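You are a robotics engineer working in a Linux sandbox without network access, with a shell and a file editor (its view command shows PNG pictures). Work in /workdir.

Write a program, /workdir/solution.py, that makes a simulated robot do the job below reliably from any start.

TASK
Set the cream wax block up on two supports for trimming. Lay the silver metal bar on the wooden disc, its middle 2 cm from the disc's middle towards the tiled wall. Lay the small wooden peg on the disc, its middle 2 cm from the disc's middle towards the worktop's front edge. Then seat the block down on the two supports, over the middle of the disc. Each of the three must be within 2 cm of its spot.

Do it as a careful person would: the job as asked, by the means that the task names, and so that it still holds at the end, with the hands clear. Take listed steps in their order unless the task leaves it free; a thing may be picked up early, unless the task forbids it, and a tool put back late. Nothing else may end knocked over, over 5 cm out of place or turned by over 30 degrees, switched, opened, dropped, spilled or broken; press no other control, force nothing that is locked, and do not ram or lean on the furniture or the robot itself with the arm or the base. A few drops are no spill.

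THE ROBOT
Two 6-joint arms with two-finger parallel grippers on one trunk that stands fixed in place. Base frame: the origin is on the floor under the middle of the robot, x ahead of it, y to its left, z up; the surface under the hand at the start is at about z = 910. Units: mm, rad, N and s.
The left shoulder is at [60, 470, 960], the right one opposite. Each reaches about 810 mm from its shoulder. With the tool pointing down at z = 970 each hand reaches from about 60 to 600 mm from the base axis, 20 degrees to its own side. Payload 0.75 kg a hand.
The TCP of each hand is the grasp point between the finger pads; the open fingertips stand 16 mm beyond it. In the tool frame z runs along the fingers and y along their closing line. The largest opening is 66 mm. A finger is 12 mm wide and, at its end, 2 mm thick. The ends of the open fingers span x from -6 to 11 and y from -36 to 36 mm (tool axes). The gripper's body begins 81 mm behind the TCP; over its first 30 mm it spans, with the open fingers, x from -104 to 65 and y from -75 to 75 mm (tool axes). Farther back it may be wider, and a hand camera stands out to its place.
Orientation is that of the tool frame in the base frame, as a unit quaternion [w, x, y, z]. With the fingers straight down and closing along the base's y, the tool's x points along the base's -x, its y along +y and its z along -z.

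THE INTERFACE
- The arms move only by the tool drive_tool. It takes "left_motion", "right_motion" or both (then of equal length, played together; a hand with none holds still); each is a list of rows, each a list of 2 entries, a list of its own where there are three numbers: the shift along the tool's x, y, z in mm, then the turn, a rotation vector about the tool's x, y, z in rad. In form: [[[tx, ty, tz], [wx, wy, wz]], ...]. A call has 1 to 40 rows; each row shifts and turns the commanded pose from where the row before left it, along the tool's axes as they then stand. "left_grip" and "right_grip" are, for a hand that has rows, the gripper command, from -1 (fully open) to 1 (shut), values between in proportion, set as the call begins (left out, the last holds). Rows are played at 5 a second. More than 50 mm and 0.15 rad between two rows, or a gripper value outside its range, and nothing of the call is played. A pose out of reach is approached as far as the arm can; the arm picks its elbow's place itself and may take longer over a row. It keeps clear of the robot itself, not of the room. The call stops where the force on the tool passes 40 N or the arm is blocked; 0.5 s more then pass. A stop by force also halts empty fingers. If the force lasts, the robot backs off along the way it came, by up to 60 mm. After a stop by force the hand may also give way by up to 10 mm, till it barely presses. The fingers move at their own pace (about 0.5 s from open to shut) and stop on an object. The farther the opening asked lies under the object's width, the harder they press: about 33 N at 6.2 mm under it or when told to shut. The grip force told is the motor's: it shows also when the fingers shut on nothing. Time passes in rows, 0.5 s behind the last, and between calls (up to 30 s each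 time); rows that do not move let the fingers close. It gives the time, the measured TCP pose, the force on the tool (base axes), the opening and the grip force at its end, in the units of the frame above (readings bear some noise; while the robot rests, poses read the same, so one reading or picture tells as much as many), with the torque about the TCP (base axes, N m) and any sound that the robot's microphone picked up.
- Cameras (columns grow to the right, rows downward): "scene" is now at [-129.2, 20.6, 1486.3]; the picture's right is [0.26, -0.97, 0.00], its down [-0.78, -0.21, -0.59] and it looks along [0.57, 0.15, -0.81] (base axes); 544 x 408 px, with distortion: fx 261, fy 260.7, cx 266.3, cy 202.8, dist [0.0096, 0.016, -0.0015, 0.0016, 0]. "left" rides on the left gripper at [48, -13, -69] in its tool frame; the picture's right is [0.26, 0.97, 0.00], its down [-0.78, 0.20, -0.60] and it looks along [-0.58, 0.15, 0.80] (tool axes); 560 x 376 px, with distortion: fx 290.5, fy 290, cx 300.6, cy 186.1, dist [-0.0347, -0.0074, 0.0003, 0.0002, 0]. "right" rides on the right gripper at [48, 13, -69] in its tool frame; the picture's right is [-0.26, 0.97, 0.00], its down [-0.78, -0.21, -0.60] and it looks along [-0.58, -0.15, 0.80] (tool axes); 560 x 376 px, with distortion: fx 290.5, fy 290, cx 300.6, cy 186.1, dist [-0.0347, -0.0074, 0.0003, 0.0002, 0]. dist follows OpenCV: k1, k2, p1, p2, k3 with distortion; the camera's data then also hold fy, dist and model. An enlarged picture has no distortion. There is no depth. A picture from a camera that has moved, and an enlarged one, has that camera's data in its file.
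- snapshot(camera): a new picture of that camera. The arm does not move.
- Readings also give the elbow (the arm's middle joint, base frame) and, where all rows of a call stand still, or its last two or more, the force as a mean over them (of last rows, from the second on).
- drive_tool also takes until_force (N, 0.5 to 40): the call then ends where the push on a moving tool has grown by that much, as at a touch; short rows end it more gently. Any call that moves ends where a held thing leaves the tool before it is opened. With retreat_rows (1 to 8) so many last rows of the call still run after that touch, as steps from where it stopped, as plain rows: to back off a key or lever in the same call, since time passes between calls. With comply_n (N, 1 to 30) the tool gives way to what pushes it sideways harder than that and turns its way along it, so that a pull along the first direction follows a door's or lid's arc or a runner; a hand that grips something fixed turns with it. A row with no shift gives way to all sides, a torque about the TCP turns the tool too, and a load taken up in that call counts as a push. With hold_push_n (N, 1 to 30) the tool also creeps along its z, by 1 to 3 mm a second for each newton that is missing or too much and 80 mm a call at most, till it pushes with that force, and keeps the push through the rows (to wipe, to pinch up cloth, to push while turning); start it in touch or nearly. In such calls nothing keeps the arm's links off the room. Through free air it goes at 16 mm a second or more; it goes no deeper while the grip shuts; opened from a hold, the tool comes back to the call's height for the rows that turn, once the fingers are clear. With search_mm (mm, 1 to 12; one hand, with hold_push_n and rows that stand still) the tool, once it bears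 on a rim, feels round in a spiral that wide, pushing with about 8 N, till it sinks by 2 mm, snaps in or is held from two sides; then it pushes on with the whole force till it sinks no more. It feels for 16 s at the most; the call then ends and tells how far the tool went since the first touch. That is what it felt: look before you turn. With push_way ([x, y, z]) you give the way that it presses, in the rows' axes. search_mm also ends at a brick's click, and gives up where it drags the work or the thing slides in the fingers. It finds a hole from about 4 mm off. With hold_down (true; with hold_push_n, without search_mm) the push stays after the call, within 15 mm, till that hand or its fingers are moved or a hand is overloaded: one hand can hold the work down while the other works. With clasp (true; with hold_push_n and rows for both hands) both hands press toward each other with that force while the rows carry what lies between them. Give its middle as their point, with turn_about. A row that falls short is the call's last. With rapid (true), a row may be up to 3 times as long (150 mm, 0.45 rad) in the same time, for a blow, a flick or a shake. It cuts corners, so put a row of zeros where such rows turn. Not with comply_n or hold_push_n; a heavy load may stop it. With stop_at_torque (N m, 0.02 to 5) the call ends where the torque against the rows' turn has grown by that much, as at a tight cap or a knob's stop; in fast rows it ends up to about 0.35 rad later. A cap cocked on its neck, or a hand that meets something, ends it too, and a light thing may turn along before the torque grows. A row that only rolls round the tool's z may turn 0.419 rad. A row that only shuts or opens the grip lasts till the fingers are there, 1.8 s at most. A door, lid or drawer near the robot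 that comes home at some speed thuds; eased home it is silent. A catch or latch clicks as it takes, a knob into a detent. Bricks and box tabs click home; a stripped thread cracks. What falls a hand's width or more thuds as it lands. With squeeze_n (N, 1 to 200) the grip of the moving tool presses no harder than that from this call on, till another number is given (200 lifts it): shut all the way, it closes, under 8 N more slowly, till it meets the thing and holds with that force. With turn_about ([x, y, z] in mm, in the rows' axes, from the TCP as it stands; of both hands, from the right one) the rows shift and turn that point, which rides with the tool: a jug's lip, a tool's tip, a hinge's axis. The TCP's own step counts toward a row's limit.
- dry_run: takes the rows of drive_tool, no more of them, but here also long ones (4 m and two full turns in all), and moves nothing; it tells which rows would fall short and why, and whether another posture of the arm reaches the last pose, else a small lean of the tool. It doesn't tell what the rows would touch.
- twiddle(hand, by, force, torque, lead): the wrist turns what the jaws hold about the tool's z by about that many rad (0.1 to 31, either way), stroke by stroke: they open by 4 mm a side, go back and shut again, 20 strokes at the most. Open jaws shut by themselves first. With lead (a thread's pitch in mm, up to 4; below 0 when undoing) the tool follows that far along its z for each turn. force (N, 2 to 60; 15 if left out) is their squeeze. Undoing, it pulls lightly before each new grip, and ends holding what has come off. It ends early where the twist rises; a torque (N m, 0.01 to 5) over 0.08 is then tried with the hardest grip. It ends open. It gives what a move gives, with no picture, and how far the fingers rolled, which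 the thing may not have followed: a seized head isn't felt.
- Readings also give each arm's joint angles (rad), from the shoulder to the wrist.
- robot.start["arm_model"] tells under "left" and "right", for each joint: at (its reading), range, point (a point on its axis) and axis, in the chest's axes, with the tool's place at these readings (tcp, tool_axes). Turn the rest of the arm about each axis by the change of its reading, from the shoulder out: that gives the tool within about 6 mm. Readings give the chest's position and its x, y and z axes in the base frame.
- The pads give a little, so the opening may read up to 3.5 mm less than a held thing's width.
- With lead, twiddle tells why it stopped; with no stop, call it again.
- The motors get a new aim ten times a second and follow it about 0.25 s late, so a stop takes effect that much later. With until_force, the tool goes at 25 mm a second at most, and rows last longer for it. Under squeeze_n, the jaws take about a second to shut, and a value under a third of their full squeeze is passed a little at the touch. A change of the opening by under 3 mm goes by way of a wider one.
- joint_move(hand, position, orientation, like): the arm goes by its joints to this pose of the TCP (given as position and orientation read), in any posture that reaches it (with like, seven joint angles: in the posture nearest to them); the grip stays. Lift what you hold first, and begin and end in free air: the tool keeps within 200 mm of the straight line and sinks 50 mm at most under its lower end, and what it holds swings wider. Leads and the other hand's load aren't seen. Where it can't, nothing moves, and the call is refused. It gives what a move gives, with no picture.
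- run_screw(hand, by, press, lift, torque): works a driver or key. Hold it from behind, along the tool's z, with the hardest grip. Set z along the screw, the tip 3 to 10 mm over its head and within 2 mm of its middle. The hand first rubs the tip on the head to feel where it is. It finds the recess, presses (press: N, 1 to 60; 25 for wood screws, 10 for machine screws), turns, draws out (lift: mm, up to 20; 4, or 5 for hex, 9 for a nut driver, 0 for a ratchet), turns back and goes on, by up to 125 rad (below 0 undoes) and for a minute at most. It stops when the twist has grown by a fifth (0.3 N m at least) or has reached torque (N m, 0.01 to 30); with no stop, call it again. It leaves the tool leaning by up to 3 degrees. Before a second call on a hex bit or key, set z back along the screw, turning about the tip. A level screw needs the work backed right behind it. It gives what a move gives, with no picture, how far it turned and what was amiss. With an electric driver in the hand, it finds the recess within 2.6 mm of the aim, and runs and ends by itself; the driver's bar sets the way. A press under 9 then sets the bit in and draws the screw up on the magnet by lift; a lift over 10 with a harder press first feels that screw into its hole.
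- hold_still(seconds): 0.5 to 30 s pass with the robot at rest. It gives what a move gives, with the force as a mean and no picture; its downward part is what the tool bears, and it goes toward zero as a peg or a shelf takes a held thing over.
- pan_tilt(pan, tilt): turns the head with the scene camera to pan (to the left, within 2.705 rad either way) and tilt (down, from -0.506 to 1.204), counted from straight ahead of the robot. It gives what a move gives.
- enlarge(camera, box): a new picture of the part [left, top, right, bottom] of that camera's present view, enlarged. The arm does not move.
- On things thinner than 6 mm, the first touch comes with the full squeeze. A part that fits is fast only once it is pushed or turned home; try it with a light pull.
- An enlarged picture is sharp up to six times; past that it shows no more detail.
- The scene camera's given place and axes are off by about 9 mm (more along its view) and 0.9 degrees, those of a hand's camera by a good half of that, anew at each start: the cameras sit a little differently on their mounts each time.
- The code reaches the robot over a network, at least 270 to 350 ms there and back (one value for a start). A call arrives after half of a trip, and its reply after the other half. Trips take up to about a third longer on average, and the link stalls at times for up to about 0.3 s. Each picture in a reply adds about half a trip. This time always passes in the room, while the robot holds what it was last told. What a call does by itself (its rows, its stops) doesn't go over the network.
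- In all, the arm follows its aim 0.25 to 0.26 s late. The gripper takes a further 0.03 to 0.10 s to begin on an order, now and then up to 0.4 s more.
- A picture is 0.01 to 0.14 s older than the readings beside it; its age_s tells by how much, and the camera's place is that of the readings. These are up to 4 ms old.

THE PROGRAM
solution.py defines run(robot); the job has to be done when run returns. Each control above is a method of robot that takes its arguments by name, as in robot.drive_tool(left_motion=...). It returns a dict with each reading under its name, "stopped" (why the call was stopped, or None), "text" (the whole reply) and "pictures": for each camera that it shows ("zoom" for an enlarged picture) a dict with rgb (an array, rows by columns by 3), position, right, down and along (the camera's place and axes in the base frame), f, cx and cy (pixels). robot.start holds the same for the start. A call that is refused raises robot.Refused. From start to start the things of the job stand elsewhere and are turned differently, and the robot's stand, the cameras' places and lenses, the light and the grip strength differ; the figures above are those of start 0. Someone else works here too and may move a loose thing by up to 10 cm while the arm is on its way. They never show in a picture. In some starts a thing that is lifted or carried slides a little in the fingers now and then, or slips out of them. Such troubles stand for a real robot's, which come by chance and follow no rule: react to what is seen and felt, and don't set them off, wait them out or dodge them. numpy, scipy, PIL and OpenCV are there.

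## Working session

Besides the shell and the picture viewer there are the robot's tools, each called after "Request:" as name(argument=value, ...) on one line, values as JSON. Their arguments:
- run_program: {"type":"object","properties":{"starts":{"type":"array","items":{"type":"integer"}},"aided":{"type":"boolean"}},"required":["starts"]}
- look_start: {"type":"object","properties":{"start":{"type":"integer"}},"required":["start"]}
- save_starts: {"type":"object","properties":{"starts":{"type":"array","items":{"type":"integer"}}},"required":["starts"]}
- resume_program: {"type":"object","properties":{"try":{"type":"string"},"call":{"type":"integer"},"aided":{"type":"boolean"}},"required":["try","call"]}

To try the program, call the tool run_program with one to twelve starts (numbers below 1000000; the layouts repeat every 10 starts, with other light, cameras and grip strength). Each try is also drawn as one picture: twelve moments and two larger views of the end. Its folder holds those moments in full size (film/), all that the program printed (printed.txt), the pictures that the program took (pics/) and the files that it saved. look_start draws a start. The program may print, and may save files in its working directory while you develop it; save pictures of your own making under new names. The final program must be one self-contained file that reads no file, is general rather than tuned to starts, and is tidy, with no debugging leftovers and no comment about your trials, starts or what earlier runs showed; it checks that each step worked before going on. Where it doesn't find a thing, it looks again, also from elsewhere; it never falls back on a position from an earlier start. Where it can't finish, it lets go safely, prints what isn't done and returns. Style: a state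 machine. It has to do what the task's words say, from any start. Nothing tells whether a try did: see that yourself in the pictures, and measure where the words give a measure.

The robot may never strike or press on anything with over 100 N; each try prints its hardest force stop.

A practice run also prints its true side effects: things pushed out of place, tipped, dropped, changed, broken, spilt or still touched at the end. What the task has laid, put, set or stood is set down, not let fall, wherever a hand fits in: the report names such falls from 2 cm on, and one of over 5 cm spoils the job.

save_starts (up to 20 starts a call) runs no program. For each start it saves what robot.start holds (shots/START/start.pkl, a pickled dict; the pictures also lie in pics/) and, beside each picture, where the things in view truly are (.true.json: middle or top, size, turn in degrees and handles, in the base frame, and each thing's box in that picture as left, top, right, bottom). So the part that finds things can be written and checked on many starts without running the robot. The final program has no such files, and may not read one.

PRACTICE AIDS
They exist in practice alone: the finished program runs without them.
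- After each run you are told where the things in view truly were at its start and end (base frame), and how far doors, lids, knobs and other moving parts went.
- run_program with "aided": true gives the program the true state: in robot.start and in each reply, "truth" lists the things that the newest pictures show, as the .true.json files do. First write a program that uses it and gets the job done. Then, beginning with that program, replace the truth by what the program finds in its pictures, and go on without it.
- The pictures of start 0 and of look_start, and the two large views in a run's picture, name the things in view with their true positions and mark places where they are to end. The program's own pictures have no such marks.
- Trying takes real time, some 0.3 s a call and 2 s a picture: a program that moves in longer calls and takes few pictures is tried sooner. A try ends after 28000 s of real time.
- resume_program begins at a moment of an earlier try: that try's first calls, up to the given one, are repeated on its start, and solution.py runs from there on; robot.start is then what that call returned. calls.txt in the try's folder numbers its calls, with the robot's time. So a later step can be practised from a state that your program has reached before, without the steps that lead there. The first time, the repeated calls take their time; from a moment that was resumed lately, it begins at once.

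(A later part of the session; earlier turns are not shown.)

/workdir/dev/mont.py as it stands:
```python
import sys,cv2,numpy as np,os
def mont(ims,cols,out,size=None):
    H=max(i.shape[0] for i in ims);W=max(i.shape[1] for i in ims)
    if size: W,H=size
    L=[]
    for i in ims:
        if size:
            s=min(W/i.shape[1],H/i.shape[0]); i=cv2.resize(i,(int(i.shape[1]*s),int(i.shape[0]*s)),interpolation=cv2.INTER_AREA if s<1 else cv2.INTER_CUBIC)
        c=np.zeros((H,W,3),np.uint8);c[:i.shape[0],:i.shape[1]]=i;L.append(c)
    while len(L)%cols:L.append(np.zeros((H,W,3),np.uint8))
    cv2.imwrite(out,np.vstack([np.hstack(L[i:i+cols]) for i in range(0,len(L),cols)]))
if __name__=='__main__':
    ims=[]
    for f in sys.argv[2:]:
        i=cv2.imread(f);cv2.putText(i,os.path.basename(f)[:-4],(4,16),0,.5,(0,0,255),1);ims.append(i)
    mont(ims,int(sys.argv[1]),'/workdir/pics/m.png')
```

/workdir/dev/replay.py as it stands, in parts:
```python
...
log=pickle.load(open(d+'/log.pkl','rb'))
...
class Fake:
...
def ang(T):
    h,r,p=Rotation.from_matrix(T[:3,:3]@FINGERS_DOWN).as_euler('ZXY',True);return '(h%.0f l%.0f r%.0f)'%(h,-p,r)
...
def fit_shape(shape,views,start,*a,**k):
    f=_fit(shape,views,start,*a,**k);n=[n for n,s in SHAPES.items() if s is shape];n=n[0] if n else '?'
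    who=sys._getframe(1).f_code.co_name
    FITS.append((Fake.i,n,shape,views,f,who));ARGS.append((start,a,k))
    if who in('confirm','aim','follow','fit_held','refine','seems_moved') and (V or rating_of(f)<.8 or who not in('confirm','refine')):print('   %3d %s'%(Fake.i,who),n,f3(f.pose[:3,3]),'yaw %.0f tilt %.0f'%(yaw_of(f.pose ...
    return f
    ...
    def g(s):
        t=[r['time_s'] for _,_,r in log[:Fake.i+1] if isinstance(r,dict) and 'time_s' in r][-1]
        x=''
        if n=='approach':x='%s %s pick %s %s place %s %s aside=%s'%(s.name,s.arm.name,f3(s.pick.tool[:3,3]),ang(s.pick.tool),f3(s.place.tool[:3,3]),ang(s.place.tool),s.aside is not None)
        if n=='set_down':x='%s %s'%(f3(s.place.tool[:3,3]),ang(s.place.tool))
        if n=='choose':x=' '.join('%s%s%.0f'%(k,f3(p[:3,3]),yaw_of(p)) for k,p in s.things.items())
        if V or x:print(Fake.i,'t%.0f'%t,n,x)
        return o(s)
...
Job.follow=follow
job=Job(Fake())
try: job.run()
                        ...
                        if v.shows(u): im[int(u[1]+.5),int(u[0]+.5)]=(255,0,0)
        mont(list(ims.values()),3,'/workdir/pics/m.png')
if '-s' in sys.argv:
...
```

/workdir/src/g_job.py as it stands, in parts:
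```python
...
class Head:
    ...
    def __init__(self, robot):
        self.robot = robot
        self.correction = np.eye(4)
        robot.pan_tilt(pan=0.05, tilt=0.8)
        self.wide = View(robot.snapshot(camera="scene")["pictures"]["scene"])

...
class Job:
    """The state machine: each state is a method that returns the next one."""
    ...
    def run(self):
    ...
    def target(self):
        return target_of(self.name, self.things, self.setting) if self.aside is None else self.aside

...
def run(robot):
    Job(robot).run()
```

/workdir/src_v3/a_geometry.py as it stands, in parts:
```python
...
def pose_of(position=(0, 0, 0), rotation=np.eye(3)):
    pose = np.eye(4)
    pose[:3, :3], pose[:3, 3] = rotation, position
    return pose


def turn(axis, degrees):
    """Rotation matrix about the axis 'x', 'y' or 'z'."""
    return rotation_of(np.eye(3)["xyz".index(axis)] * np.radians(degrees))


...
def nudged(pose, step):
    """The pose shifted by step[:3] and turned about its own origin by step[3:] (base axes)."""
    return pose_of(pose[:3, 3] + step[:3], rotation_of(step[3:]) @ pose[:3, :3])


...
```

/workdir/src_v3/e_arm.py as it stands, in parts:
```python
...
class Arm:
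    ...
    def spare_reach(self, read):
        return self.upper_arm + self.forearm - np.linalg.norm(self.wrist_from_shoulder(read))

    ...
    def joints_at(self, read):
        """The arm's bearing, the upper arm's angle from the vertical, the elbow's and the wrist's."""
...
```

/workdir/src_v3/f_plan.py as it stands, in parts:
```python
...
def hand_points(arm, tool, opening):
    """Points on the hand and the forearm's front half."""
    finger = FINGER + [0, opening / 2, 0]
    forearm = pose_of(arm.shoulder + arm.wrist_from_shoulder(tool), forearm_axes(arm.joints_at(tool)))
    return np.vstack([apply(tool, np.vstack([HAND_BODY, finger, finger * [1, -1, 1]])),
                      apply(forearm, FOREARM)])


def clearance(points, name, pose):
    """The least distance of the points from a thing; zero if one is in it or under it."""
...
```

Request:
run_program(starts=[40,41,42,43,44,45,46,47,48,49])

```text
start 40: the program ran to its end; ended at 177 s after 87 calls; force stops 0; side effects: none; picture: runs/011_start40/film.png
truly, at the start (base frame, mm): wick centring bar middle [338.0, -49.0, 916.0], turned 90.0 degrees; large wooden lid middle [583.0, 186.0, 917.0], turned 90.0 degrees; plain wooden peg middle [314.0, 182.0, 915.0], turned 180.0 degrees; soy wax block middle [517.0, 289.0, 924.0], turned 180.0 degrees; used pitcher middle [558.0, 506.0, 966.0], turned 110.0 degrees
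truly, at the end (base frame, mm): wick centring bar middle [602.0, 187.0, 930.0], turned 95.0 degrees; large wooden lid middle [583.0, 186.0, 917.0], turned 90.0 degrees; plain wooden peg middle [565.0, 185.0, 929.0], turned -176.0 degrees; soy wax block middle [577.0, 186.0, 949.0], turned 95.0 degrees; used pitcher middle [558.0, 506.0, 966.0], turned 110.0 degrees
truly, parts that move: microwave start button slides from 0 (shut) to 2 (open) mm: -0 at the start, -0 to -0 on the way, -0 at the end; wash-up unit cupboard door turns from 0 (shut) to 94 (open) degrees: 0 at the start, 0 to 0 on the way, 0 at the end
Done: the block is seated on the bar and the peg.

start 41: the program ran to its end; ended at 668 s after 288 calls; force stops 0; side effects: none; picture: runs/011_start41/film.png
truly, at the start (base frame, mm): wick centring bar middle [443.0, -1.0, 916.0], turned 90.0 degrees; large wooden lid middle [646.0, 212.0, 917.0], turned 90.0 degrees; plain wooden peg middle [461.0, 110.0, 915.0], turned 180.0 degrees; soy wax block middle [483.0, 214.0, 924.0], turned 180.0 degrees; used pitcher middle [671.0, 406.0, 966.0], turned 110.0 degrees; microwave time dial middle [441.0, 672.0, 1007.0], turned to -0.0 degrees (shut 0.0, open 330.0); microwave start button middle [450.0, 650.0, 899.0], slid to -0.0 (shut 0.0, open 2.0); microwave stop button middle [450.0, 694.0, 899.0], slid to -0.0 (shut 0.0, open 2.0); dish brush middle [798.0, 300.0, 930.0], turned 90.0 degrees
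truly, at the end (base frame, mm): wick centring bar middle [352.0, -65.0, 916.0], turned 90.0 degrees; large wooden lid middle [646.0, 212.0, 917.0], turned 90.0 degrees; plain wooden peg middle [461.0, 110.0, 915.0], turned 180.0 degrees; soy wax block middle [483.0, 214.0, 924.0], turned 180.0 degrees; microwave stop button middle [450.0, 694.0, 899.0], slid to -0.0 (shut 0.0, open 2.0); used pitcher middle [671.0, 406.0, 966.0], turned 110.0 degrees
truly, parts that move: microwave time dial turns from 0 (shut) to 330 (open) degrees: -0 at the start, -0 to -0 on the way, -0 at the end; microwave start button slides from 0 (shut) to 2 (open) mm: -0 at the start, -0 to -0 on the way, -0 at the end; microwave stop button slides from 0 (shut) to 2 (open) mm: -0 at the start, -0 to -0 on the way, -0 at the end; tap spout turns from 0 (shut) to 60 (open) degrees: 0 at the start, 0 to 0 on the way, 0 at the end
Looking again: the bar is not where it was.
Not done (too many tries at 'carry'): the bar is not in place, the peg is not in place, the block is not in place

start 42: the program ran to its end; ended at 193 s after 94 calls; force stops 0; side effects: none; picture: runs/011_start42/film.png
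truly, at the start (base frame, mm): wick centring bar middle [440.0, 11.0, 918.0], turned 90.0 degrees; large wooden lid middle [599.0, 175.0, 917.0], turned 90.0 degrees; plain wooden peg middle [380.0, 45.0, 915.0], turned 180.0 degrees; soy wax block middle [351.0, 262.0, 924.0], turned 180.0 degrees; mug middle [478.0, -880.0, 957.0], turned 120.0 degrees; used pitcher middle [509.0, 465.0, 966.0], turned 110.0 degrees; washing-up liquid middle [798.0, -720.0, 1022.0], turned -90.0 degrees
truly, at the end (base frame, mm): wick centring bar middle [619.0, 176.0, 930.0], turned 100.0 degrees; large wooden lid middle [599.0, 175.0, 917.0], turned 90.0 degrees; plain wooden peg middle [581.0, 172.0, 929.0], turned -171.0 degrees; soy wax block middle [595.0, 172.0, 949.0], turned 100.0 degrees; used pitcher middle [509.0, 465.0, 966.0], turned 110.0 degrees
truly, parts that move: wash-up unit cupboard door turns from 0 (shut) to 94 (open) degrees: 0 at the start, 0 to 0 on the way, 0 at the end
Stopped in 'lift': stopped in row 5 (left hand): the held thing left the tool; the commanded pose is now the measured one
Looking again: the move was cut short.
Done: the block is seated on the bar and the peg.

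start 43: the program ran to its end; ended at 165 s after 78 calls; force stops 0; side effects: none; picture: runs/011_start43/film.png
truly, at the start (base frame, mm): wick centring bar middle [335.0, -64.0, 916.0], turned 90.0 degrees; large wooden lid middle [466.0, 148.0, 917.0], turned 90.0 degrees; plain wooden peg middle [492.0, -21.0, 915.0], turned 180.0 degrees; soy wax block middle [318.0, 317.0, 924.0], turned 180.0 degrees; used pitcher middle [542.0, 406.0, 966.0], turned 110.0 degrees
truly, at the end (base frame, mm): wick centring bar middle [489.0, 146.0, 930.0], turned 91.0 degrees; large wooden lid middle [466.0, 148.0, 917.0], turned 90.0 degrees; plain wooden peg middle [447.0, 147.0, 929.0], turned -179.0 degrees; soy wax block middle [465.0, 148.0, 949.0], turned 91.0 degrees; microwave time dial middle [441.0, 672.0, 1007.0], turned to -0.0 degrees (shut 0.0, open 330.0); used pitcher middle [542.0, 406.0, 966.0], turned 110.0 degrees; microwave stop button middle [450.0, 694.0, 899.0], slid to -0.0 (shut 0.0, open 2.0)
truly, parts that move: microwave time dial turns from 0 (shut) to 330 (open) degrees: -0 at the start, -0 to -0 on the way, -0 at the end; microwave start button slides from 0 (shut) to 2 (open) mm: -0 at the start, -0 to -0 on the way, -0 at the end; microwave stop button slides from 0 (shut) to 2 (open) mm: -0 at the start, -0 to -0 on the way, -0 at the end; wash-up unit cupboard door turns from 0 (shut) to 94 (open) degrees: 0 at the start, 0 to 0 on the way, 0 at the end
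Done: the block is seated on the bar and the peg.

start 44: the program ran to its end; ended at 233 s after 108 calls; force stops 0; side effects: none; picture: runs/011_start44/film.png
truly, at the start (base frame, mm): wick centring bar middle [489.0, -83.0, 918.0], turned 90.0 degrees; large wooden lid middle [593.0, 144.0, 917.0], turned 90.0 degrees; plain wooden peg middle [284.0, 17.0, 915.0], turned 180.0 degrees; soy wax block middle [354.0, 221.0, 924.0], turned -180.0 degrees; used pitcher middle [509.0, 375.0, 966.0], turned 110.0 degrees
truly, at the end (base frame, mm): wick centring bar middle [610.0, 146.0, 930.0], turned 101.0 degrees; large wooden lid middle [591.0, 144.0, 917.0], turned 90.0 degrees; plain wooden peg middle [570.0, 140.0, 929.0], turned -168.0 degrees; soy wax block middle [586.0, 140.0, 949.0], turned 101.0 degrees; used pitcher middle [509.0, 375.0, 966.0], turned 110.0 degrees; microwave stop button middle [450.0, 794.0, 899.0], slid to -0.0 (shut 0.0, open 2.0)
truly, parts that move: microwave time dial turns from 0 (shut) to 330 (open) degrees: -0 at the start, -0 to -0 on the way, -0 at the end; microwave start button slides from 0 (shut) to 2 (open) mm: -0 at the start, -0 to -0 on the way, -0 at the end; microwave stop button slides from 0 (shut) to 2 (open) mm: -0 at the start, -0 to -0 on the way, -0 at the end; tap spout turns from 0 (shut) to 60 (open) degrees: 0 at the start, 0 to 0 on the way, 0 at the end; wash-up unit cupboard door turns from 0 (shut) to 94 (open) degrees: 0 at the start, 0 to 0 on the way, 0 at the end
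Looking again: the bar is not under the hand.
Done: the block is seated on the bar and the peg.

start 45: the program ran to its end; ended at 172 s after 77 calls; force stops 0; side effects: none; picture: runs/011_start45/film.png
truly, at the start (base frame, mm): wick centring bar middle [495.0, -185.0, 918.0], turned 90.0 degrees; large wooden lid middle [438.0, 33.0, 917.0], turned 90.0 degrees; plain wooden peg middle [352.0, -131.0, 915.0], turned 180.0 degrees; soy wax block middle [323.0, 57.0, 924.0], turned 180.0 degrees; used pitcher middle [509.0, 298.0, 966.0], turned 110.0 degrees
truly, at the end (base frame, mm): wick centring bar middle [458.0, 32.0, 930.0], turned 90.0 degrees; large wooden lid middle [439.0, 33.0, 917.0], turned 90.0 degrees; plain wooden peg middle [420.0, 32.0, 929.0], turned -179.0 degrees; soy wax block middle [435.0, 31.0, 949.0], turned 90.0 degrees; used pitcher middle [509.0, 298.0, 966.0], turned 110.0 degrees; microwave stop button middle [450.0, 694.0, 899.0], slid to -0.0 (shut 0.0, open 2.0)
truly, parts that move: microwave stop button slides from 0 (shut) to 2 (open) mm: -0 at the start, -0 to -0 on the way, -0 at the end; tap spout turns from 0 (shut) to 60 (open) degrees: 0 at the start, 0 to 0 on the way, 0 at the end; tap lever turns from 0 (shut) to 40 (open) degrees: -0 at the start, -0 to -0 on the way, -0 at the end; microwave time dial turns from 0 (shut) to 330 (open) degrees: -0 at the start, -0 to -0 on the way, -0 at the end; wash-up unit cupboard door turns from 0 (shut) to 94 (open) degrees: 0 at the start, 0 to 0 on the way, 0 at the end
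Done: the block is seated on the bar and the peg.

start 46: the program ran to its end; ended at 174 s after 79 calls; force stops 0; side effects: none; picture: runs/011_start46/film.png
truly, at the start (base frame, mm): wick centring bar middle [375.0, -88.0, 918.0], turned 90.0 degrees; large wooden lid middle [579.0, 127.0, 917.0], turned 90.0 degrees; plain wooden peg middle [302.0, 135.0, 915.0], turned 180.0 degrees; soy wax block middle [452.0, 187.0, 924.0], turned 180.0 degrees; used pitcher middle [509.0, 401.0, 966.0], turned 110.0 degrees
truly, at the end (base frame, mm): wick centring bar middle [597.0, 126.0, 930.0], turned 100.0 degrees; large wooden lid middle [578.0, 126.0, 917.0], turned 90.0 degrees; plain wooden peg middle [558.0, 122.0, 929.0], turned -169.0 degrees; soy wax block middle [575.0, 121.0, 949.0], turned 101.0 degrees; used pitcher middle [509.0, 401.0, 966.0], turned 110.0 degrees
truly, parts that move: microwave start button slides from 0 (shut) to 2 (open) mm: -0 at the start, -0 to -0 on the way, -0 at the end; microwave stop button slides from 0 (shut) to 2 (open) mm: -0 at the start, -0 to -0 on the way, -0 at the end
Done: the block is seated on the bar and the peg.

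start 47: the program ran to its end; ended at 286 s after 137 calls; force stops 0; side effects: none; picture: runs/011_start47/film.png
truly, at the start (base frame, mm): wick centring bar middle [314.0, -221.0, 916.0], turned 90.0 degrees; large wooden lid middle [572.0, -151.0, 917.0], turned 90.0 degrees; plain wooden peg middle [466.0, -182.0, 915.0], turned -180.0 degrees; soy wax block middle [317.0, -27.0, 924.0], turned -180.0 degrees; used pitcher middle [509.0, 239.0, 966.0], turned 110.0 degrees
truly, at the end (base frame, mm): wick centring bar middle [593.0, -151.0, 930.0], turned 84.0 degrees; large wooden lid middle [569.0, -150.0, 917.0], turned 90.0 degrees; plain wooden peg middle [552.0, -148.0, 929.0], turned 176.0 degrees; soy wax block middle [571.0, -147.0, 949.0], turned -95.0 degrees; microwave time dial middle [440.0, 472.0, 1007.0], turned to -0.0 degrees (shut 0.0, open 330.0); microwave start button middle [450.0, 450.0, 899.0], slid to -0.0 (shut 0.0, open 2.0); microwave stop button middle [450.0, 494.0, 899.0], slid to -0.0 (shut 0.0, open 2.0); microwave door middle [466.0, 716.0, 1001.0], turned to 0.0 degrees (shut 0.0, open 100.0); used pitcher middle [509.0, 239.0, 966.0], turned 110.0 degrees
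truly, parts that move: microwave time dial turns from 0 (shut) to 330 (open) degrees: -0 at the start, -0 to -0 on the way, -0 at the end; microwave start button slides from 0 (shut) to 2 (open) mm: -0 at the start, -0 to -0 on the way, -0 at the end; microwave stop button slides from 0 (shut) to 2 (open) mm: -0 at the start, -0 to -0 on the way, -0 at the end; microwave door turns from 0 (shut) to 100 (open) degrees: 0 at the start, 0 to 0 on the way, 0 at the end; wash-up unit cupboard door turns from 0 (shut) to 94 (open) degrees: 0 at the start, 0 to 0 on the way, 0 at the end
Looking again: the peg is not where it was.
Done: the block is seated on the bar and the peg.

start 48: the program ran to its end; ended at 198 s after 96 calls; force stops 0; side effects: none; picture: runs/011_start48/film.png
truly, at the start (base frame, mm): wick centring bar middle [390.0, -58.0, 916.0], turned 90.0 degrees; large wooden lid middle [516.0, 117.0, 917.0], turned 90.0 degrees; plain wooden peg middle [391.0, 207.0, 915.0], turned 180.0 degrees; soy wax block middle [464.0, 283.0, 924.0], turned 180.0 degrees; used pitcher middle [509.0, 469.0, 966.0], turned 110.0 degrees; microwave time dial middle [441.0, 672.0, 1007.0], turned to -0.0 degrees (shut 0.0, open 330.0); microwave start button middle [450.0, 650.0, 899.0], slid to -0.0 (shut 0.0, open 2.0); microwave stop button middle [450.0, 694.0, 899.0], slid to -0.0 (shut 0.0, open 2.0); dish brush middle [798.0, 300.0, 930.0], turned 90.0 degrees
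truly, at the end (base frame, mm): wick centring bar middle [535.0, 116.0, 930.0], turned 95.0 degrees; large wooden lid middle [516.0, 117.0, 917.0], turned 90.0 degrees; plain wooden peg middle [495.0, 114.0, 929.0], turned -175.0 degrees; soy wax block middle [510.0, 112.0, 949.0], turned 95.0 degrees; microwave time dial middle [441.0, 672.0, 1007.0], turned to -0.0 degrees (shut 0.0, open 330.0); used pitcher middle [509.0, 469.0, 966.0], turned 110.0 degrees; microwave stop button middle [450.0, 694.0, 899.0], slid to -0.0 (shut 0.0, open 2.0)
truly, parts that move: microwave time dial turns from 0 (shut) to 330 (open) degrees: -0 at the start, -0 to -0 on the way, -0 at the end; microwave start button slides from 0 (shut) to 2 (open) mm: -0 at the start, -0 to -0 on the way, -0 at the end; microwave stop button slides from 0 (shut) to 2 (open) mm: -0 at the start, -0 to -0 on the way, -0 at the end; wash-up unit cupboard door turns from 0 (shut) to 94 (open) degrees: 0 at the start, 0 to 0 on the way, 0 at the end
Stopped in 'carry': stopped in row 13 (left hand): the held thing left the tool; the commanded pose is now the measured one
Looking again: the move was cut short.
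Done: the block is seated on the bar and the peg.

start 49: the program ran to its end; ended at 171 s after 83 calls; force stops 0; side effects: none; picture: runs/011_start49/film.png
truly, at the start (base frame, mm): wick centring bar middle [558.0, -105.0, 916.0], turned 90.0 degrees; large wooden lid middle [482.0, 48.0, 917.0], turned 90.0 degrees; plain wooden peg middle [434.0, -135.0, 915.0], turned 180.0 degrees; soy wax block middle [515.0, 203.0, 924.0], turned 180.0 degrees; used pitcher middle [606.0, 356.0, 966.0], turned 110.0 degrees
truly, at the end (base frame, mm): wick centring bar middle [502.0, 51.0, 930.0], turned 96.0 degrees; large wooden lid middle [481.0, 48.0, 917.0], turned 90.0 degrees; plain wooden peg middle [462.0, 49.0, 929.0], turned -174.0 degrees; soy wax block middle [478.0, 47.0, 949.0], turned 96.0 degrees; microwave start button middle [450.0, 600.0, 899.0], slid to -0.0 (shut 0.0, open 2.0); used pitcher middle [606.0, 356.0, 966.0], turned 110.0 degrees
truly, parts that move: microwave time dial turns from 0 (shut) to 330 (open) degrees: -0 at the start, -0 to -0 on the way, -0 at the end; microwave start button slides from 0 (shut) to 2 (open) mm: -0 at the start, -0 to -0 on the way, -0 at the end; microwave stop button slides from 0 (shut) to 2 (open) mm: -0 at the start, -0 to -0 on the way, -0 at the end
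Done: the block is seated on the bar and the peg.
```

```bash
cd /workdir; timeout 500 python3 dev/replay.py runs/011_start41 -v 2>&1 | head -110 | cut -c1-190 | tail -85
```

```text
    28 l n3 [438.4 -38.7 973.6] (h-91 l41 r1) lag [0.5 -0.8 -3.8] w 21.2 F [1.0, 0.0, -8.5]
28 t76 carry 
    29 l n20 [671.3 178.7 976.2] (h-70 l40 r12) lag [0.1 -1.4 -1.2] w 21.2 F [-28.3, 8.7, -4.9]
29 t81 aim 
    30 look l 131 [-1.2 8.1 5.7] [-3.5 2.5 2.3]
    31 fit_held bar [662.2 218.2 952.5] yaw -71 tilt 13 d [-2.8 0.9 0.7] sup 0.80 shown 0.27 like 0.92
    31 fit_held bar [661.9 218.3 953.5] yaw -71 tilt 13 d [-2.9 0.9 1.7] sup 0.92 shown 0.23 like 0.93
    31 fit_held bar [666.4 208.8 950.2] yaw -71 tilt 13 d [-1.5 1.2 -2.0] sup 0.36 shown 0.41 like 0.96
    31 fit_held bar [660.3 221.0 955.0] yaw -71 tilt 12 d [3.1 0.7 3.4] sup 0.56 shown 0.22 like 0.94
    31 fit_held bar [665.2 218.4 943.8] yaw -71 tilt 12 d [-2.2 1.8 -1.5] sup 0.75 shown 0.52 like 0.80
    31 fit_held bar [658.3 218.3 963.6] yaw -68 tilt 16 d [-4.3 -0.2 6.5] sup 0.84 shown 0.37 like 0.95
    31 fit_held bar [663.4 208.6 958.7] yaw -68 tilt 15 d [-2.1 0.2 2.5] sup 0.50 shown 0.40 like 0.85
    31 fit_held bar [659.8 218.5 959.3] yaw -69 tilt 14 d [5.4 0.3 2.1] sup 0.82 shown 0.33 like 0.93
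    31 fit_held bar [663.3 218.6 949.4] yaw -69 tilt 13 d [-1.6 1.4 -1.2] sup 0.77 shown 0.38 like 0.82
    31 fit_held bar [665.5 216.7 943.0] yaw -73 tilt 18 d [-2.0 1.4 -3.8] sup 0.75 shown 0.50 like 0.88
    31 fit_held bar [668.1 208.8 944.6] yaw -72 tilt 15 d [-2.5 1.6 -3.5] sup 0.51 shown 0.53 like 0.91
    31 fit_held bar [662.9 223.3 942.9] yaw -74 tilt 20 d [0.0 1.1 -2.8] sup 0.60 shown 0.47 like 0.92
    31 fit_held bar [667.9 216.5 936.5] yaw -73 tilt 16 d [-2.0 2.2 -3.7] sup 0.67 shown 0.53 like 0.74
    31 fit_held bar [658.0 218.4 964.9] yaw -68 tilt 17 d [-4.6 -0.2 2.0] sup 0.81 shown 0.36 like 0.96
    31 fit_held bar [665.2 202.0 960.0] yaw -67 tilt 17 d [4.9 -0.0 0.9] sup 0.28 shown 0.49 like 0.86
    31 fit_held bar [656.0 223.6 965.0] yaw -68 tilt 16 d [-1.1 -0.3 0.9] sup 0.53 shown 0.34 like 0.95
    31 fit_held bar [660.2 217.7 959.4] yaw -66 tilt 20 d [-2.1 0.4 3.7] sup 0.79 shown 0.41 like 0.84
    31 fit_held bar [667.1 215.6 938.3] yaw -75 tilt 23 d [-2.5 1.6 -3.3] sup 0.69 shown 0.52 like 0.89
    31 fit_held bar [670.0 204.6 942.4] yaw -76 tilt 26 d [0.5 1.5 -2.3] sup 0.50 shown 0.48 like 0.86
    31 fit_held bar [665.9 219.3 937.4] yaw -76 tilt 25 d [2.5 1.4 -3.1] sup 0.62 shown 0.49 like 0.92
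    31 fit_held bar [668.0 215.1 936.5] yaw -76 tilt 25 d [-2.3 1.8 1.6] sup 0.72 shown 0.54 like 0.86
    31 fit_held bar [656.9 217.9 968.0] yaw -67 tilt 20 d [-4.9 -0.7 -0.6] sup 0.90 shown 0.27 like 0.91
    31 fit_held bar [661.8 205.4 964.7] yaw -66 tilt 20 d [-0.1 -0.9 0.6] sup 0.24 shown 0.36 like 0.81
    31 fit_held bar [656.4 217.6 968.8] yaw -66 tilt 20 d [3.9 -1.0 0.2] sup 0.90 shown 0.30 like 0.92
    31 seems_moved disc [643.9 213.9 910.0] yaw -0 tilt 0 d [-0.1 -0.0 0.0] sup 1.00 shown 0.79 like 0.98
31 t81 rethink 
    32 l n20 [443.7 -37.0 972.1] (h-91 l40 r1) lag [2.2 0.5 -2.1] w 21.2 F [-18.0, 19.0, -4.4]
    38 refine disc [644.3 214.0 910.0] yaw 0 tilt 0 d [0.3 0.1 -0.0] sup 1.00 shown 0.41 like 0.94
38 t88 carry 
    39 l n5 [478.1 -95.8 969.0] (h-90 l57 r9) lag [0.4 1.5 -2.1] w 21.2 F [-20.2, 19.2, -1.3]
39 t98 aim 
    40 look l 104 [2.6 8.7 9.8] [-2.3 4.0 2.0]
    41 fit_held bar [484.4 -60.1 959.7] yaw -90 tilt 8 d [1.2 -1.0 -0.2] sup 0.85 shown 0.28 like 0.72
    41 fit_held bar [485.5 -60.4 956.3] yaw -91 tilt 8 d [1.7 -0.4 -3.7] sup 0.88 shown 0.36 like 0.75
41 t98 set_down [477.5 -96.8 927.3] (h-90 l54 r9)
    42 l n5 [478.8 -96.1 944.0] (h-90 l54 r9) lag [2.9 0.7 1.6] w 21.2 F [22.2, -21.6, -1.2]
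    43 l n5 [477.8 -95.4 930.1] (h-90 l54 r9) lag [3.2 2.1 3.4] w 21.2 F [-14.6, 17.8, 5.7]
    44 l n1 [477.9 -95.6 930.0] (h-90 l54 r9) lag [3.3 1.9 6.3] w 21.2 F [-10.1, 11.3, 7.6]
    45 l n1 [479.1 -96.1 930.7] (h-90 l54 r9) lag [4.5 1.4 7.0] w 32.2 F [3.2, 1.5, 10.5]
    46 l n4 [476.2 -98.2 954.1] (h-90 l55 r11) lag [0.6 0.4 -5.2] w 32.0 F [23.2, -21.0, -1.8]
    47 l n26 [260.7 468.7 1112.2] (h2 l-3 r-3) lag [-2.1 -0.1 2.4] w 32.0 F [1.1, -1.5, -7.8]
47 t115 check 
    48 refine bar [480.8 -63.0 910.0] yaw -90 tilt 0 d [4.1 0.5 -0.0] sup 0.96 shown 1.00 like 0.98
48 t115 choose disc[644.3 214.0 910.0]0 block[480.6 215.5 910.0]-0 peg[459.1 111.4 910.0]90 pitcher[678.8 381.7 910.0]-0 bar[480.8 -63.0 910.0]-90
48 t115 approach bar right pick [479.5 -102.3 932.8] (h90 l8 r-3) place [390.0 -54.3 931.7] (h90 l8 r0) aside=True
    49 r n20 [475.9 -124.3 984.1] (h90 l8 r-3) lag [-1.0 -0.5 3.3] w 66.0 F [14.7, 11.5, 5.6]
    51 look r 309 [-3.1 4.4 1.8] [0.9 -1.5 3.4]
    51 refine bar [481.5 -62.5 909.5] yaw -90 tilt 1 d [-0.5 0.7 -0.5] sup 0.93 shown 1.00 like 0.98
51 t131 grasp 
    52 r n5 [481.3 -102.4 949.0] (h89 l8 r-4) lag [0.7 -0.2 -2.2] w 46.0 F [-16.3, -14.4, -2.2]
    53 look r 183 [-3.3 4.7 1.8] [0.9 -1.5 3.4]
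    53 refine bar [481.3 -62.1 909.5] yaw -90 tilt 1 d [-0.3 -0.3 -0.0] sup 0.92 shown 1.00 like 0.97
    54 r n1 [478.1 -102.7 945.6] (h90 l8 r-4) lag [0.5 -0.9 -7.7] w 46.0 F [22.2, 18.4, 3.1]
    55 r n3 [479.7 -102.1 933.9] (h90 l9 r-4) lag [0.6 -1.4 -5.9] w 46.0 F [-0.4, -0.6, 3.9]
    56 r n1 [479.8 -102.3 933.6] (h90 l9 r-4) lag [0.7 -1.6 -4.4] w 46.0 F [-0.8, 0.4, 5.6]
    57 r n1 [479.8 -102.4 932.6] (h90 l9 r-4) lag [0.7 -1.7 -5.4] w 21.0 F [7.8, 7.2, 10.0]
57 t142 lift 
    58 r n4 [480.6 -102.7 943.9] (h90 l9 r-5) lag [1.1 -2.2 -8.1] w 21.0 F [21.2, 17.7, 1.8]
    59 r n3 [482.4 -102.6 977.0] (h90 l8 r-4) lag [2.6 -0.2 -3.1] w 21.0 F [-20.2, -15.8, -6.7]
59 t145 carry 
    60 r n8 [389.8 -56.0 970.9] (h90 l7 r-0) lag [-0.2 -1.6 -9.1] w 21.0 F [5.3, 5.7, -5.0]
60 t148 aim 
    61 look r 151 [-4.0 5.0 2.0] [1.4 -1.3 3.4]
    62 fit_held bar [389.7 -16.1 947.7] yaw 90 tilt 3 d [-0.3 0.3 1.4] sup 0.93 shown 0.79 like 0.98
62 t148 set_down [390.0 -54.9 932.6] (h90 l9 r0)
    63 r n4 [389.2 -55.4 946.5] (h90 l9 r-0) lag [-0.1 -1.8 -8.0] w 21.0 F [16.0, 18.7, 1.4]
    64 r n4 [390.4 -54.1 936.6] (h90 l9 r0) lag [0.3 -1.0 -5.1] w 21.0 F [-1.9, 0.2, 5.2]
    65 r n1 [391.2 -54.2 933.4] (h90 l9 r0) lag [1.1 -1.1 -5.3] w 21.0 F [2.2, 3.3, 7.8]
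    66 r n1 [391.3 -53.6 932.9] (h90 l9 r0) lag [1.2 -0.5 -2.8] w 20.8 F [2.0, 2.1, 9.1]
    67 r n1 [391.1 -54.3 929.2] (h90 l9 r0) lag [1.0 -1.2 -6.5] w 31.8 F [2.0, 3.6, 5.8]
    68 r n4 [391.3 -54.0 963.0] (h90 l12 r-2) lag [0.9 -1.3 -8.6] w 31.8 F [10.0, 9.0, -3.0]
    69 r n21 [254.3 -453.7 1099.9] (h4 l1 r1) lag [-1.9 1.2 -2.1] w 31.8 F [9.9, 0.9, 3.9]
69 t165 check 
    70 refine bar [392.7 -13.1 910.0] yaw 90 tilt 0 d [0.4 -1.4 -0.0] sup 0.97 shown 1.00 like 0.98
70 t165 choose disc[644.3 214.0 910.0]0 block[480.6 215.5 910.0]-0 peg[459.1 111.4 910.0]90 pitcher[678.8 381.7 910.0]-0 bar[392.7 -13.1 910.0]90
70 t165 approach bar left pick [392.5 -50.8 932.9] (h-90 l40 r0) place [668.8 178.9 948.7] (h-75 l40 r12) aside=False
    71 l n23 [394.5 -6.4 977.6] (h-90 l39 r0) lag [1.8 2.1 -3.3] w 66.0 F [2.6, -1.6, 5.5]
    73 look l 171 [1.1 5.5 8.2] [-1.9 3.8 3.1]
    73 refine bar [393.5 -13.2 909.2] yaw 89 tilt 1 d [-0.1 -0.9 -0.8] sup 0.96 shown 0.66 like 0.98
73 t182 grasp 
```

```bash
cd /workdir && cat > dev/t19.py <<'E'
import sys
sys.argv=['x','/workdir/runs/011_start41']
s=open('/workdir/dev/replay.py').read().split('job=Job(Fake())')[0].replace("who in('confirm','aim','follow','fit_held','refine','seems_moved') and (V","False and (V")
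exec(s)
def rethink(s): raise End
Job.rethink=rethink
job=Job(Fake())
try: job.run()
except End: pass
print(job.setting, job.target()[:3,3])
arm=job.arm
for g in(job.pick.grip,job.grip):
  print('grip',g[:3,3],ang(g))
  for roll in(0,6,12,16,20,25):
    for heading in(180,):
        tool=job.target()@pose_of([0,0,2],turn('z',heading)@turn('x',roll))@g
        read=nudged(tool,-arm.error)
        print(roll,heading,'spare %.0f'%arm.spare_reach(read),arm.joints_at(read)[3:],arm.ranges[4:,1],{n:round(clearance(hand_points(arm,tool,32),n,p)) for n,p in job.things.items()})
for a in job.arms: a.robot=None
pickle.dump(([a.__dict__ for a in job.arms],job.things),open('/workdir/dev/s41.pkl','wb'))
from mont import mont
mont([list(log[i][2]['pictures'].values())[0]['rgb'][:,:,::-1] for i in(30,31)],2,'/workdir/pics/m.png')
E
python3 dev/t19.py
```

```text
    13 look l 630 [-0.7 5.6 5.0] [-1.7 2.9 2.8]
    17 look r 497 [2.1 2.8 4.8] [1.4 -0.7 3.7]
18 t29 choose disc[643.9 214.0 910.0]-0 block[480.6 215.5 910.0]-0 bar[441.3 0.3 910.0]90 peg[459.1 111.4 910.0]90 pitcher[678.8 381.7 910.0]-0
18 t29 approach bar left pick [441.4 -37.4 932.9] (h-90 l40 r0) place [671.2 180.1 948.7] (h-70 l40 r12) aside=False
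    21 look l 228 [0.7 6.2 8.9] [-2.2 3.5 2.8]
    23 look l 140 [1.4 6.2 9.1] [-2.0 3.7 2.8]
    30 look l 131 [-1.2 8.1 5.7] [-3.5 2.5 2.3]
Setting(yaw=110, shift=array([0., 0., 0.])) [662.8 217.2 924. ]
grip [37.7  0.  22.9] (h-0 l40 r0)
0 180 spare -10 [-0.5  1.4  1. ] [3.1 2.2 3.1] {'disc': 6, 'block': 76, 'peg': 156, 'pitcher': 19}
6 180 spare 5 [-0.5  1.2  1.1] [3.1 2.2 3.1] {'disc': 4, 'block': 67, 'peg': 148, 'pitcher': 24}
12 180 spare 20 [-0.4  1.   1.2] [3.1 2.2 3.1] {'disc': 2, 'block': 59, 'peg': 140, 'pitcher': 28}
16 180 spare 29 [-0.4  0.9  1.2] [3.1 2.2 3.1] {'disc': 1, 'block': 54, 'peg': 134, 'pitcher': 30}
20 180 spare 39 [-0.4  0.8  1.2] [3.1 2.2 3.1] {'disc': 0, 'block': 48, 'peg': 128, 'pitcher': 33}
25 180 spare 51 [-0.4  0.6  1.3] [3.1 2.2 3.1] {'disc': 0, 'block': 41, 'peg': 120, 'pitcher': 37}
grip [37.3  0.  14.6] (h-0 l58 r0)
0 180 spare 21 [-0.9  1.   1.4] [3.1 2.2 3.1] {'disc': 0, 'block': 58, 'peg': 148, 'pitcher': 0}
6 180 spare 32 [-0.9  0.9  1.5] [3.1 2.2 3.1] {'disc': 0, 'block': 53, 'peg': 143, 'pitcher': 0}
12 180 spare 42 [-1.   0.8  1.6] [3.1 2.2 3.1] {'disc': 0, 'block': 48, 'peg': 137, 'pitcher': 0}
16 180 spare 49 [-1.   0.8  1.7] [3.1 2.2 3.1] {'disc': 0, 'block': 45, 'peg': 133, 'pitcher': 0}
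20 180 spare 56 [-1.   0.7  1.8] [3.1 2.2 3.1] {'disc': 0, 'block': 41, 'peg': 128, 'pitcher': 0}
25 180 spare 65 [-1.1  0.6  2. ] [3.1 2.2 3.1] {'disc': 0, 'block': 36, 'peg': 120, 'pitcher': 5}
```

View /workdir/pics/m.png

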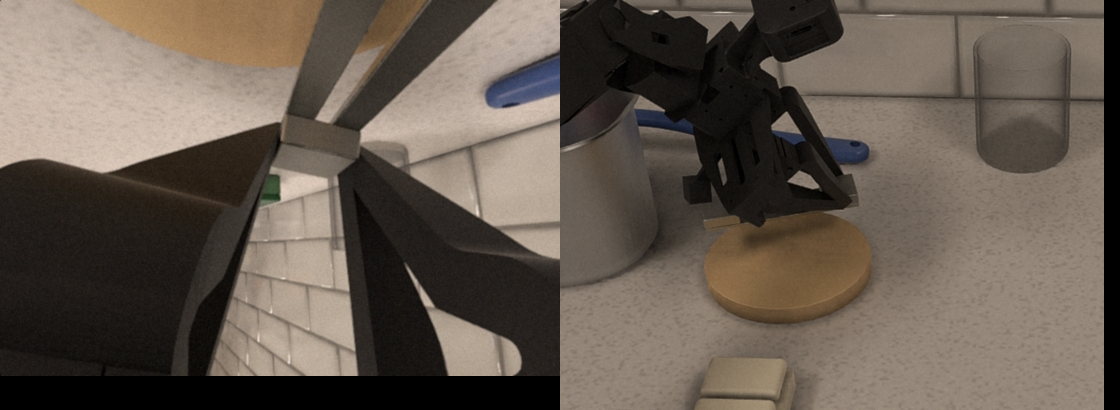

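```bash
cd /workdir && cat > /tmp/r.sh <<'E'
for r in "$@"; do python3 dev/replay.py runs/$r -s > runs/$r/trace.txt 2>&1; done
E
(sh /tmp/r.sh 011_start41 011_start40 011_start42 011_start43 &  sh /tmp/r.sh 011_start44 011_start45 011_start46 011_start47 011_start48 011_start49; wait); for r in 42 44 47 48; do echo == $r; grep -v " look \|fit_held\|seems_moved disc" runs/011_start$r/trace.txt | cut -c1-175; done
```

```text
== 42
18 t30 choose disc[604.4 181.2 910.0]-0 block[355.8 268.0 910.0]-0 bar[447.1 16.6 910.0]92 peg[385.7 50.7 910.0]90 pitcher[522.5 446.1 910.0]-0
18 t30 approach bar left pick [445.5 60.5 933.1] (h-88 l28 r0) place [615.3 226.0 947.6] (h-80 l28 r3) aside=False
30 t73 set_down [615.4 226.1 945.7] (h-80 l28 r3)
38 t89 choose disc[604.4 181.1 910.0]-0 block[355.8 268.0 910.0]-0 peg[385.7 50.7 910.0]90 pitcher[522.5 446.1 910.0]-0 bar[624.3 182.0 924.0]-80
38 t89 approach peg left pick [385.7 51.3 932.2] (h-90 l22 r0) place [583.5 179.5 946.4] (h-80 l22 r3) aside=False
    50 seems_moved bar [625.4 182.3 924.0] yaw -78 tilt 0 d [-0.1 1.2 -0.0] sup 0.87 shown 0.68 like 0.72
50 t111 set_down [583.5 180.2 944.2] (h-80 l22 r3)
57 t126 choose disc[604.6 181.1 910.0]-0 block[355.8 268.0 910.0]-0 pitcher[522.5 446.1 910.0]-0 bar[624.5 181.9 924.0]-80 peg[583.9 179.0 924.0]99
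57 t126 approach block left pick [353.9 268.0 933.6] (h-0 l28 r-0) place [599.6 179.6 960.2] (h-80 l28 r6) aside=False
Stopped in 'lift': stopped in row 5 (left hand): the held thing left the tool; the commanded pose is now the measured one
Looking again: the move was cut short.
74 t148 choose disc[604.7 181.1 910.0]-0 pitcher[522.3 446.0 910.0]-0 bar[624.6 181.8 924.0]-80 peg[583.9 179.0 924.0]99 block[354.6 268.7 910.0]-2
74 t148 approach block left pick [354.0 268.7 933.4] (h-2 l22 r-0) place [598.6 178.0 961.3] (h-80 l22 r9) aside=False
    86 seems_moved bar [624.3 181.6 924.0] yaw -81 tilt 0 d [0.1 -0.4 -0.0] sup 0.99 shown 0.19 like 0.65
86 t177 set_down [598.5 178.7 961.1] (h-80 l22 r9)
94 t192 choose disc[604.6 181.0 910.0]-0 pitcher[522.3 446.0 910.0]-0 bar[624.2 181.6 924.0]-80 peg[583.9 179.0 924.0]99 block[600.8 178.3 935.1]-81
Done: the block is seated on the bar and the peg.
== 44
18 t31 choose disc[596.3 130.2 910.0]0 block[358.4 211.4 910.0]-1 bar[490.4 -95.8 910.0]91 peg[285.4 8.4 910.0]89 pitcher[523.9 337.5 910.0]-0
18 t31 approach bar right pick [491.4 -135.1 931.7] (h91 l8 r-0) place [390.0 -54.3 931.7] (h90 l8 r0) aside=True
30 t75 set_down [390.0 -53.5 928.7] (h90 l8 r0)
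38 t92 choose disc[596.3 130.2 910.0]0 block[358.4 211.4 910.0]-1 peg[285.4 8.4 910.0]89 pitcher[523.9 337.5 910.0]-0 bar[388.0 -14.4 910.0]90
38 t92 approach bar left pick [387.9 26.8 932.5] (h-90 l16 r0) place [601.6 171.6 947.9] (h-75 l16 r9) aside=False
    43 refine bar [390.7 -16.6 909.7] yaw 94 tilt 1 d [-2.1 -2.3 -0.0] sup 0.17 shown 1.00 like 0.98
Looking again: the bar is not under the hand.
    51 refine bar [391.0 -16.9 909.7] yaw 95 tilt 6 d [-2.4 -2.6 0.0] sup 0.17 shown 1.00 like 0.97
    51 refine pitcher [523.8 337.5 910.0] yaw -0 tilt 0 d [-0.1 -0.0 0.0] sup 0.74 shown 1.00 like 0.97
51 t112 choose disc[596.4 130.2 910.0]0 block[358.2 211.4 910.0]-1 peg[285.3 8.4 910.0]89 pitcher[523.8 337.5 910.0]-0 bar[409.5 55.9 910.0]90
51 t112 approach bar left pick [409.7 97.1 932.5] (h-90 l16 r0) place [604.4 171.7 948.3] (h-80 l16 r12) aside=False
63 t144 set_down [606.1 171.3 945.2] (h-80 l16 r9)
70 t160 choose disc[596.1 130.1 910.0]0 block[358.2 211.4 910.0]-1 peg[285.3 8.4 910.0]89 pitcher[523.8 337.5 910.0]-0 bar[614.2 132.3 924.0]-80
70 t160 approach peg left pick [285.3 9.1 932.2] (h-91 l22 r0) place [574.0 128.7 946.6] (h-80 l22 r6) aside=False
    82 seems_moved bar [616.5 132.7 924.0] yaw -81 tilt 0 d [0.0 2.4 -0.0] sup 0.92 shown 0.61 like 0.85
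82 t182 set_down [574.1 129.9 943.8] (h-80 l22 r6)
89 t196 choose disc[594.3 129.9 910.0]0 block[358.2 211.4 910.0]-1 pitcher[523.8 337.5 910.0]-0 bar[613.2 132.4 924.0]-80 peg[571.2 128.4 924.0]102
89 t196 approach block left pick [356.3 211.4 933.6] (h-1 l28 r-0) place [587.5 129.7 960.2] (h-80 l28 r6) aside=False
   101 seems_moved bar [612.4 132.1 924.0] yaw -79 tilt 0 d [0.1 -0.8 -0.0] sup 1.00 shown 0.18 like 0.65
101 t218 set_down [587.8 130.1 956.9] (h-80 l28 r6)
108 t232 choose disc[594.4 129.9 910.0]0 pitcher[523.8 337.5 910.0]-0 bar[612.9 132.1 924.0]-80 peg[571.2 128.4 924.0]102 block[589.6 126.1 935.2]-79
Done: the block is seated on the bar and the peg.
== 47
18 t32 choose disc[587.0 -144.7 910.0]-0 block[330.7 -22.8 910.0]0 bar[329.2 -216.7 910.0]91 peg[480.9 -176.6 910.0]90 pitcher[531.0 216.0 910.0]0
18 t32 approach bar right pick [329.6 -259.3 932.9] (h91 l22 r-0) place [600.9 -187.8 947.9] (h85 l22 r-6) aside=False
31 t77 set_down [601.2 -187.2 945.7] (h85 l22 r-6)
38 t92 choose disc[586.0 -145.0 910.0]-0 block[330.7 -22.8 910.0]0 peg[480.9 -176.6 910.0]90 pitcher[531.0 216.0 910.0]0 bar[608.5 -145.5 924.0]85
38 t92 approach peg right pick [480.9 -177.2 932.2] (h90 l22 r0) place [564.9 -144.4 946.4] (h85 l22 r-3) aside=False
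    41 refine peg [480.2 -177.7 907.7] yaw 92 tilt 3 d [-1.1 0.7 -2.3] sup 0.11 shown 1.00 like 0.03
Looking again: the peg is not where it was.
    48 refine peg [478.3 -174.1 910.0] yaw 98 tilt 0 d [2.6 2.6 -0.0] sup 0.20 shown 1.00 like 0.50
    48 refine pitcher [530.1 218.1 910.0] yaw 0 tilt 0 d [-0.9 2.1 0.0] sup 0.59 shown 1.00 like 0.98
48 t105 choose disc[586.3 -144.8 910.0]-0 block[330.7 -22.6 910.0]0 peg[459.9 -102.9 910.0]90 pitcher[531.1 216.0 910.0]0 bar[608.7 -145.3 924.0]85
48 t105 approach peg right pick [459.9 -103.5 932.2] (h90 l22 r-0) place [565.1 -144.2 946.4] (h85 l22 r-3) aside=False
    60 seems_moved bar [611.0 -145.8 924.0] yaw 88 tilt 0 d [-0.3 -2.3 -0.0] sup 0.97 shown 0.52 like 0.78
60 t133 set_down [564.3 -144.1 943.9] (h85 l17 r-6)
67 t148 choose disc[583.8 -144.7 910.0]-0 block[330.7 -22.6 910.0]0 pitcher[531.1 216.0 910.0]0 bar[607.5 -145.4 924.0]85 peg[564.4 -143.8 924.0]87
67 t148 approach block right pick [328.8 -22.6 933.6] (h0 l28 r-0) place [581.2 -145.0 960.2] (h85 l28 r-6) aside=False
    79 seems_moved bar [610.8 -145.6 924.0] yaw 89 tilt 0 d [0.1 -3.3 -0.0] sup 0.89 shown 0.42 like 0.74
79 t171 set_down [581.5 -144.8 957.8] (h85 l28 r-6)
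88 t191 choose disc[583.9 -144.7 910.0]-0 pitcher[531.1 216.0 910.0]0 bar[607.3 -145.0 924.0]85 peg[564.4 -143.8 924.0]87 block[590.5 -136.9 935.6]84
88 t191 approach block right pick [589.1 -140.0 959.1] (h84 l34 r-2) place [477.7 -62.3 933.6] (h45 l34 r0) aside=True
105 t225 set_down [483.4 -56.6 931.5] (h45 l51 r0)
117 t248 choose disc[584.2 -144.7 910.0]-0 pitcher[531.1 216.0 910.0]0 bar[607.3 -145.0 924.0]85 peg[565.4 -142.8 924.0]87 block[496.6 -55.2 910.0]43
117 t248 approach block right pick [495.2 -56.5 933.6] (h43 l28 r-0) place [581.6 -144.5 960.2] (h85 l28 r-6) aside=False
   129 seems_moved bar [610.5 -145.5 924.0] yaw 86 tilt 0 d [-0.3 -3.2 -0.0] sup 0.93 shown 0.50 like 0.79
129 t269 set_down [581.7 -144.1 959.6] (h85 l28 r-6)
137 t286 choose disc[584.0 -144.7 910.0]-0 pitcher[531.1 216.0 910.0]0 bar[607.4 -144.8 924.0]85 peg[565.4 -142.8 924.0]87 block[586.5 -140.9 935.3]85
Done: the block is seated on the bar and the peg.
== 48
18 t31 choose disc[527.6 123.8 910.0]0 block[473.5 289.0 910.0]1 bar[403.7 -53.1 910.0]91 peg[401.4 212.1 910.0]91 pitcher[524.8 450.1 910.0]-0
18 t31 approach bar left pick [403.1 -10.5 932.9] (h-89 l22 r0) place [543.8 167.1 946.9] (h-85 l22 r-0) aside=False
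30 t72 set_down [543.8 167.4 943.3] (h-85 l22 r0)
37 t87 choose disc[526.8 123.3 910.0]0 block[473.5 289.0 910.0]1 peg[401.4 212.1 910.0]91 pitcher[524.8 450.1 910.0]-0 bar[547.0 123.1 924.0]-84
37 t87 approach peg left pick [401.5 209.5 931.0] (h-89 l8 r0) place [506.2 119.0 945.2] (h-84 l8 r3) aside=False
    49 seems_moved bar [548.5 123.4 924.0] yaw -87 tilt 0 d [-0.1 1.4 -0.0] sup 0.95 shown 0.67 like 0.82
49 t108 set_down [506.2 118.3 946.0] (h-84 l8 r3)
57 t124 choose disc[527.0 123.1 910.0]0 block[473.5 289.0 910.0]1 pitcher[524.8 450.1 910.0]-0 bar[546.8 122.9 924.0]-84 peg[504.3 120.4 924.0]96
57 t124 approach block left pick [474.2 289.0 933.0] (h1 l16 r-0) place [521.1 119.5 959.6] (h-84 l16 r6) aside=False
Stopped in 'carry': stopped in row 13 (left hand): the held thing left the tool; the commanded pose is now the measured one
Looking again: the move was cut short.
76 t152 choose disc[527.0 123.4 910.0]-0 pitcher[526.7 448.2 910.0]-0 bar[546.8 122.9 924.0]-84 peg[504.3 121.4 924.0]96 block[479.7 262.9 910.0]169
76 t152 approach block left pick [480.4 262.8 933.0] (h-11 l16 r-0) place [521.1 119.5 959.6] (h-84 l16 r6) aside=False
    88 seems_moved bar [549.2 123.2 924.0] yaw -85 tilt 0 d [-0.0 2.5 -0.0] sup 0.94 shown 0.56 like 0.77
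88 t181 set_down [521.4 119.2 957.2] (h-84 l16 r6)
96 t197 choose disc[527.0 123.1 910.0]-0 pitcher[526.7 448.2 910.0]-0 bar[546.4 122.6 924.0]-84 peg[504.3 121.4 924.0]96 block[521.3 118.4 935.1]-85
Done: the block is seated on the bar and the peg.
```

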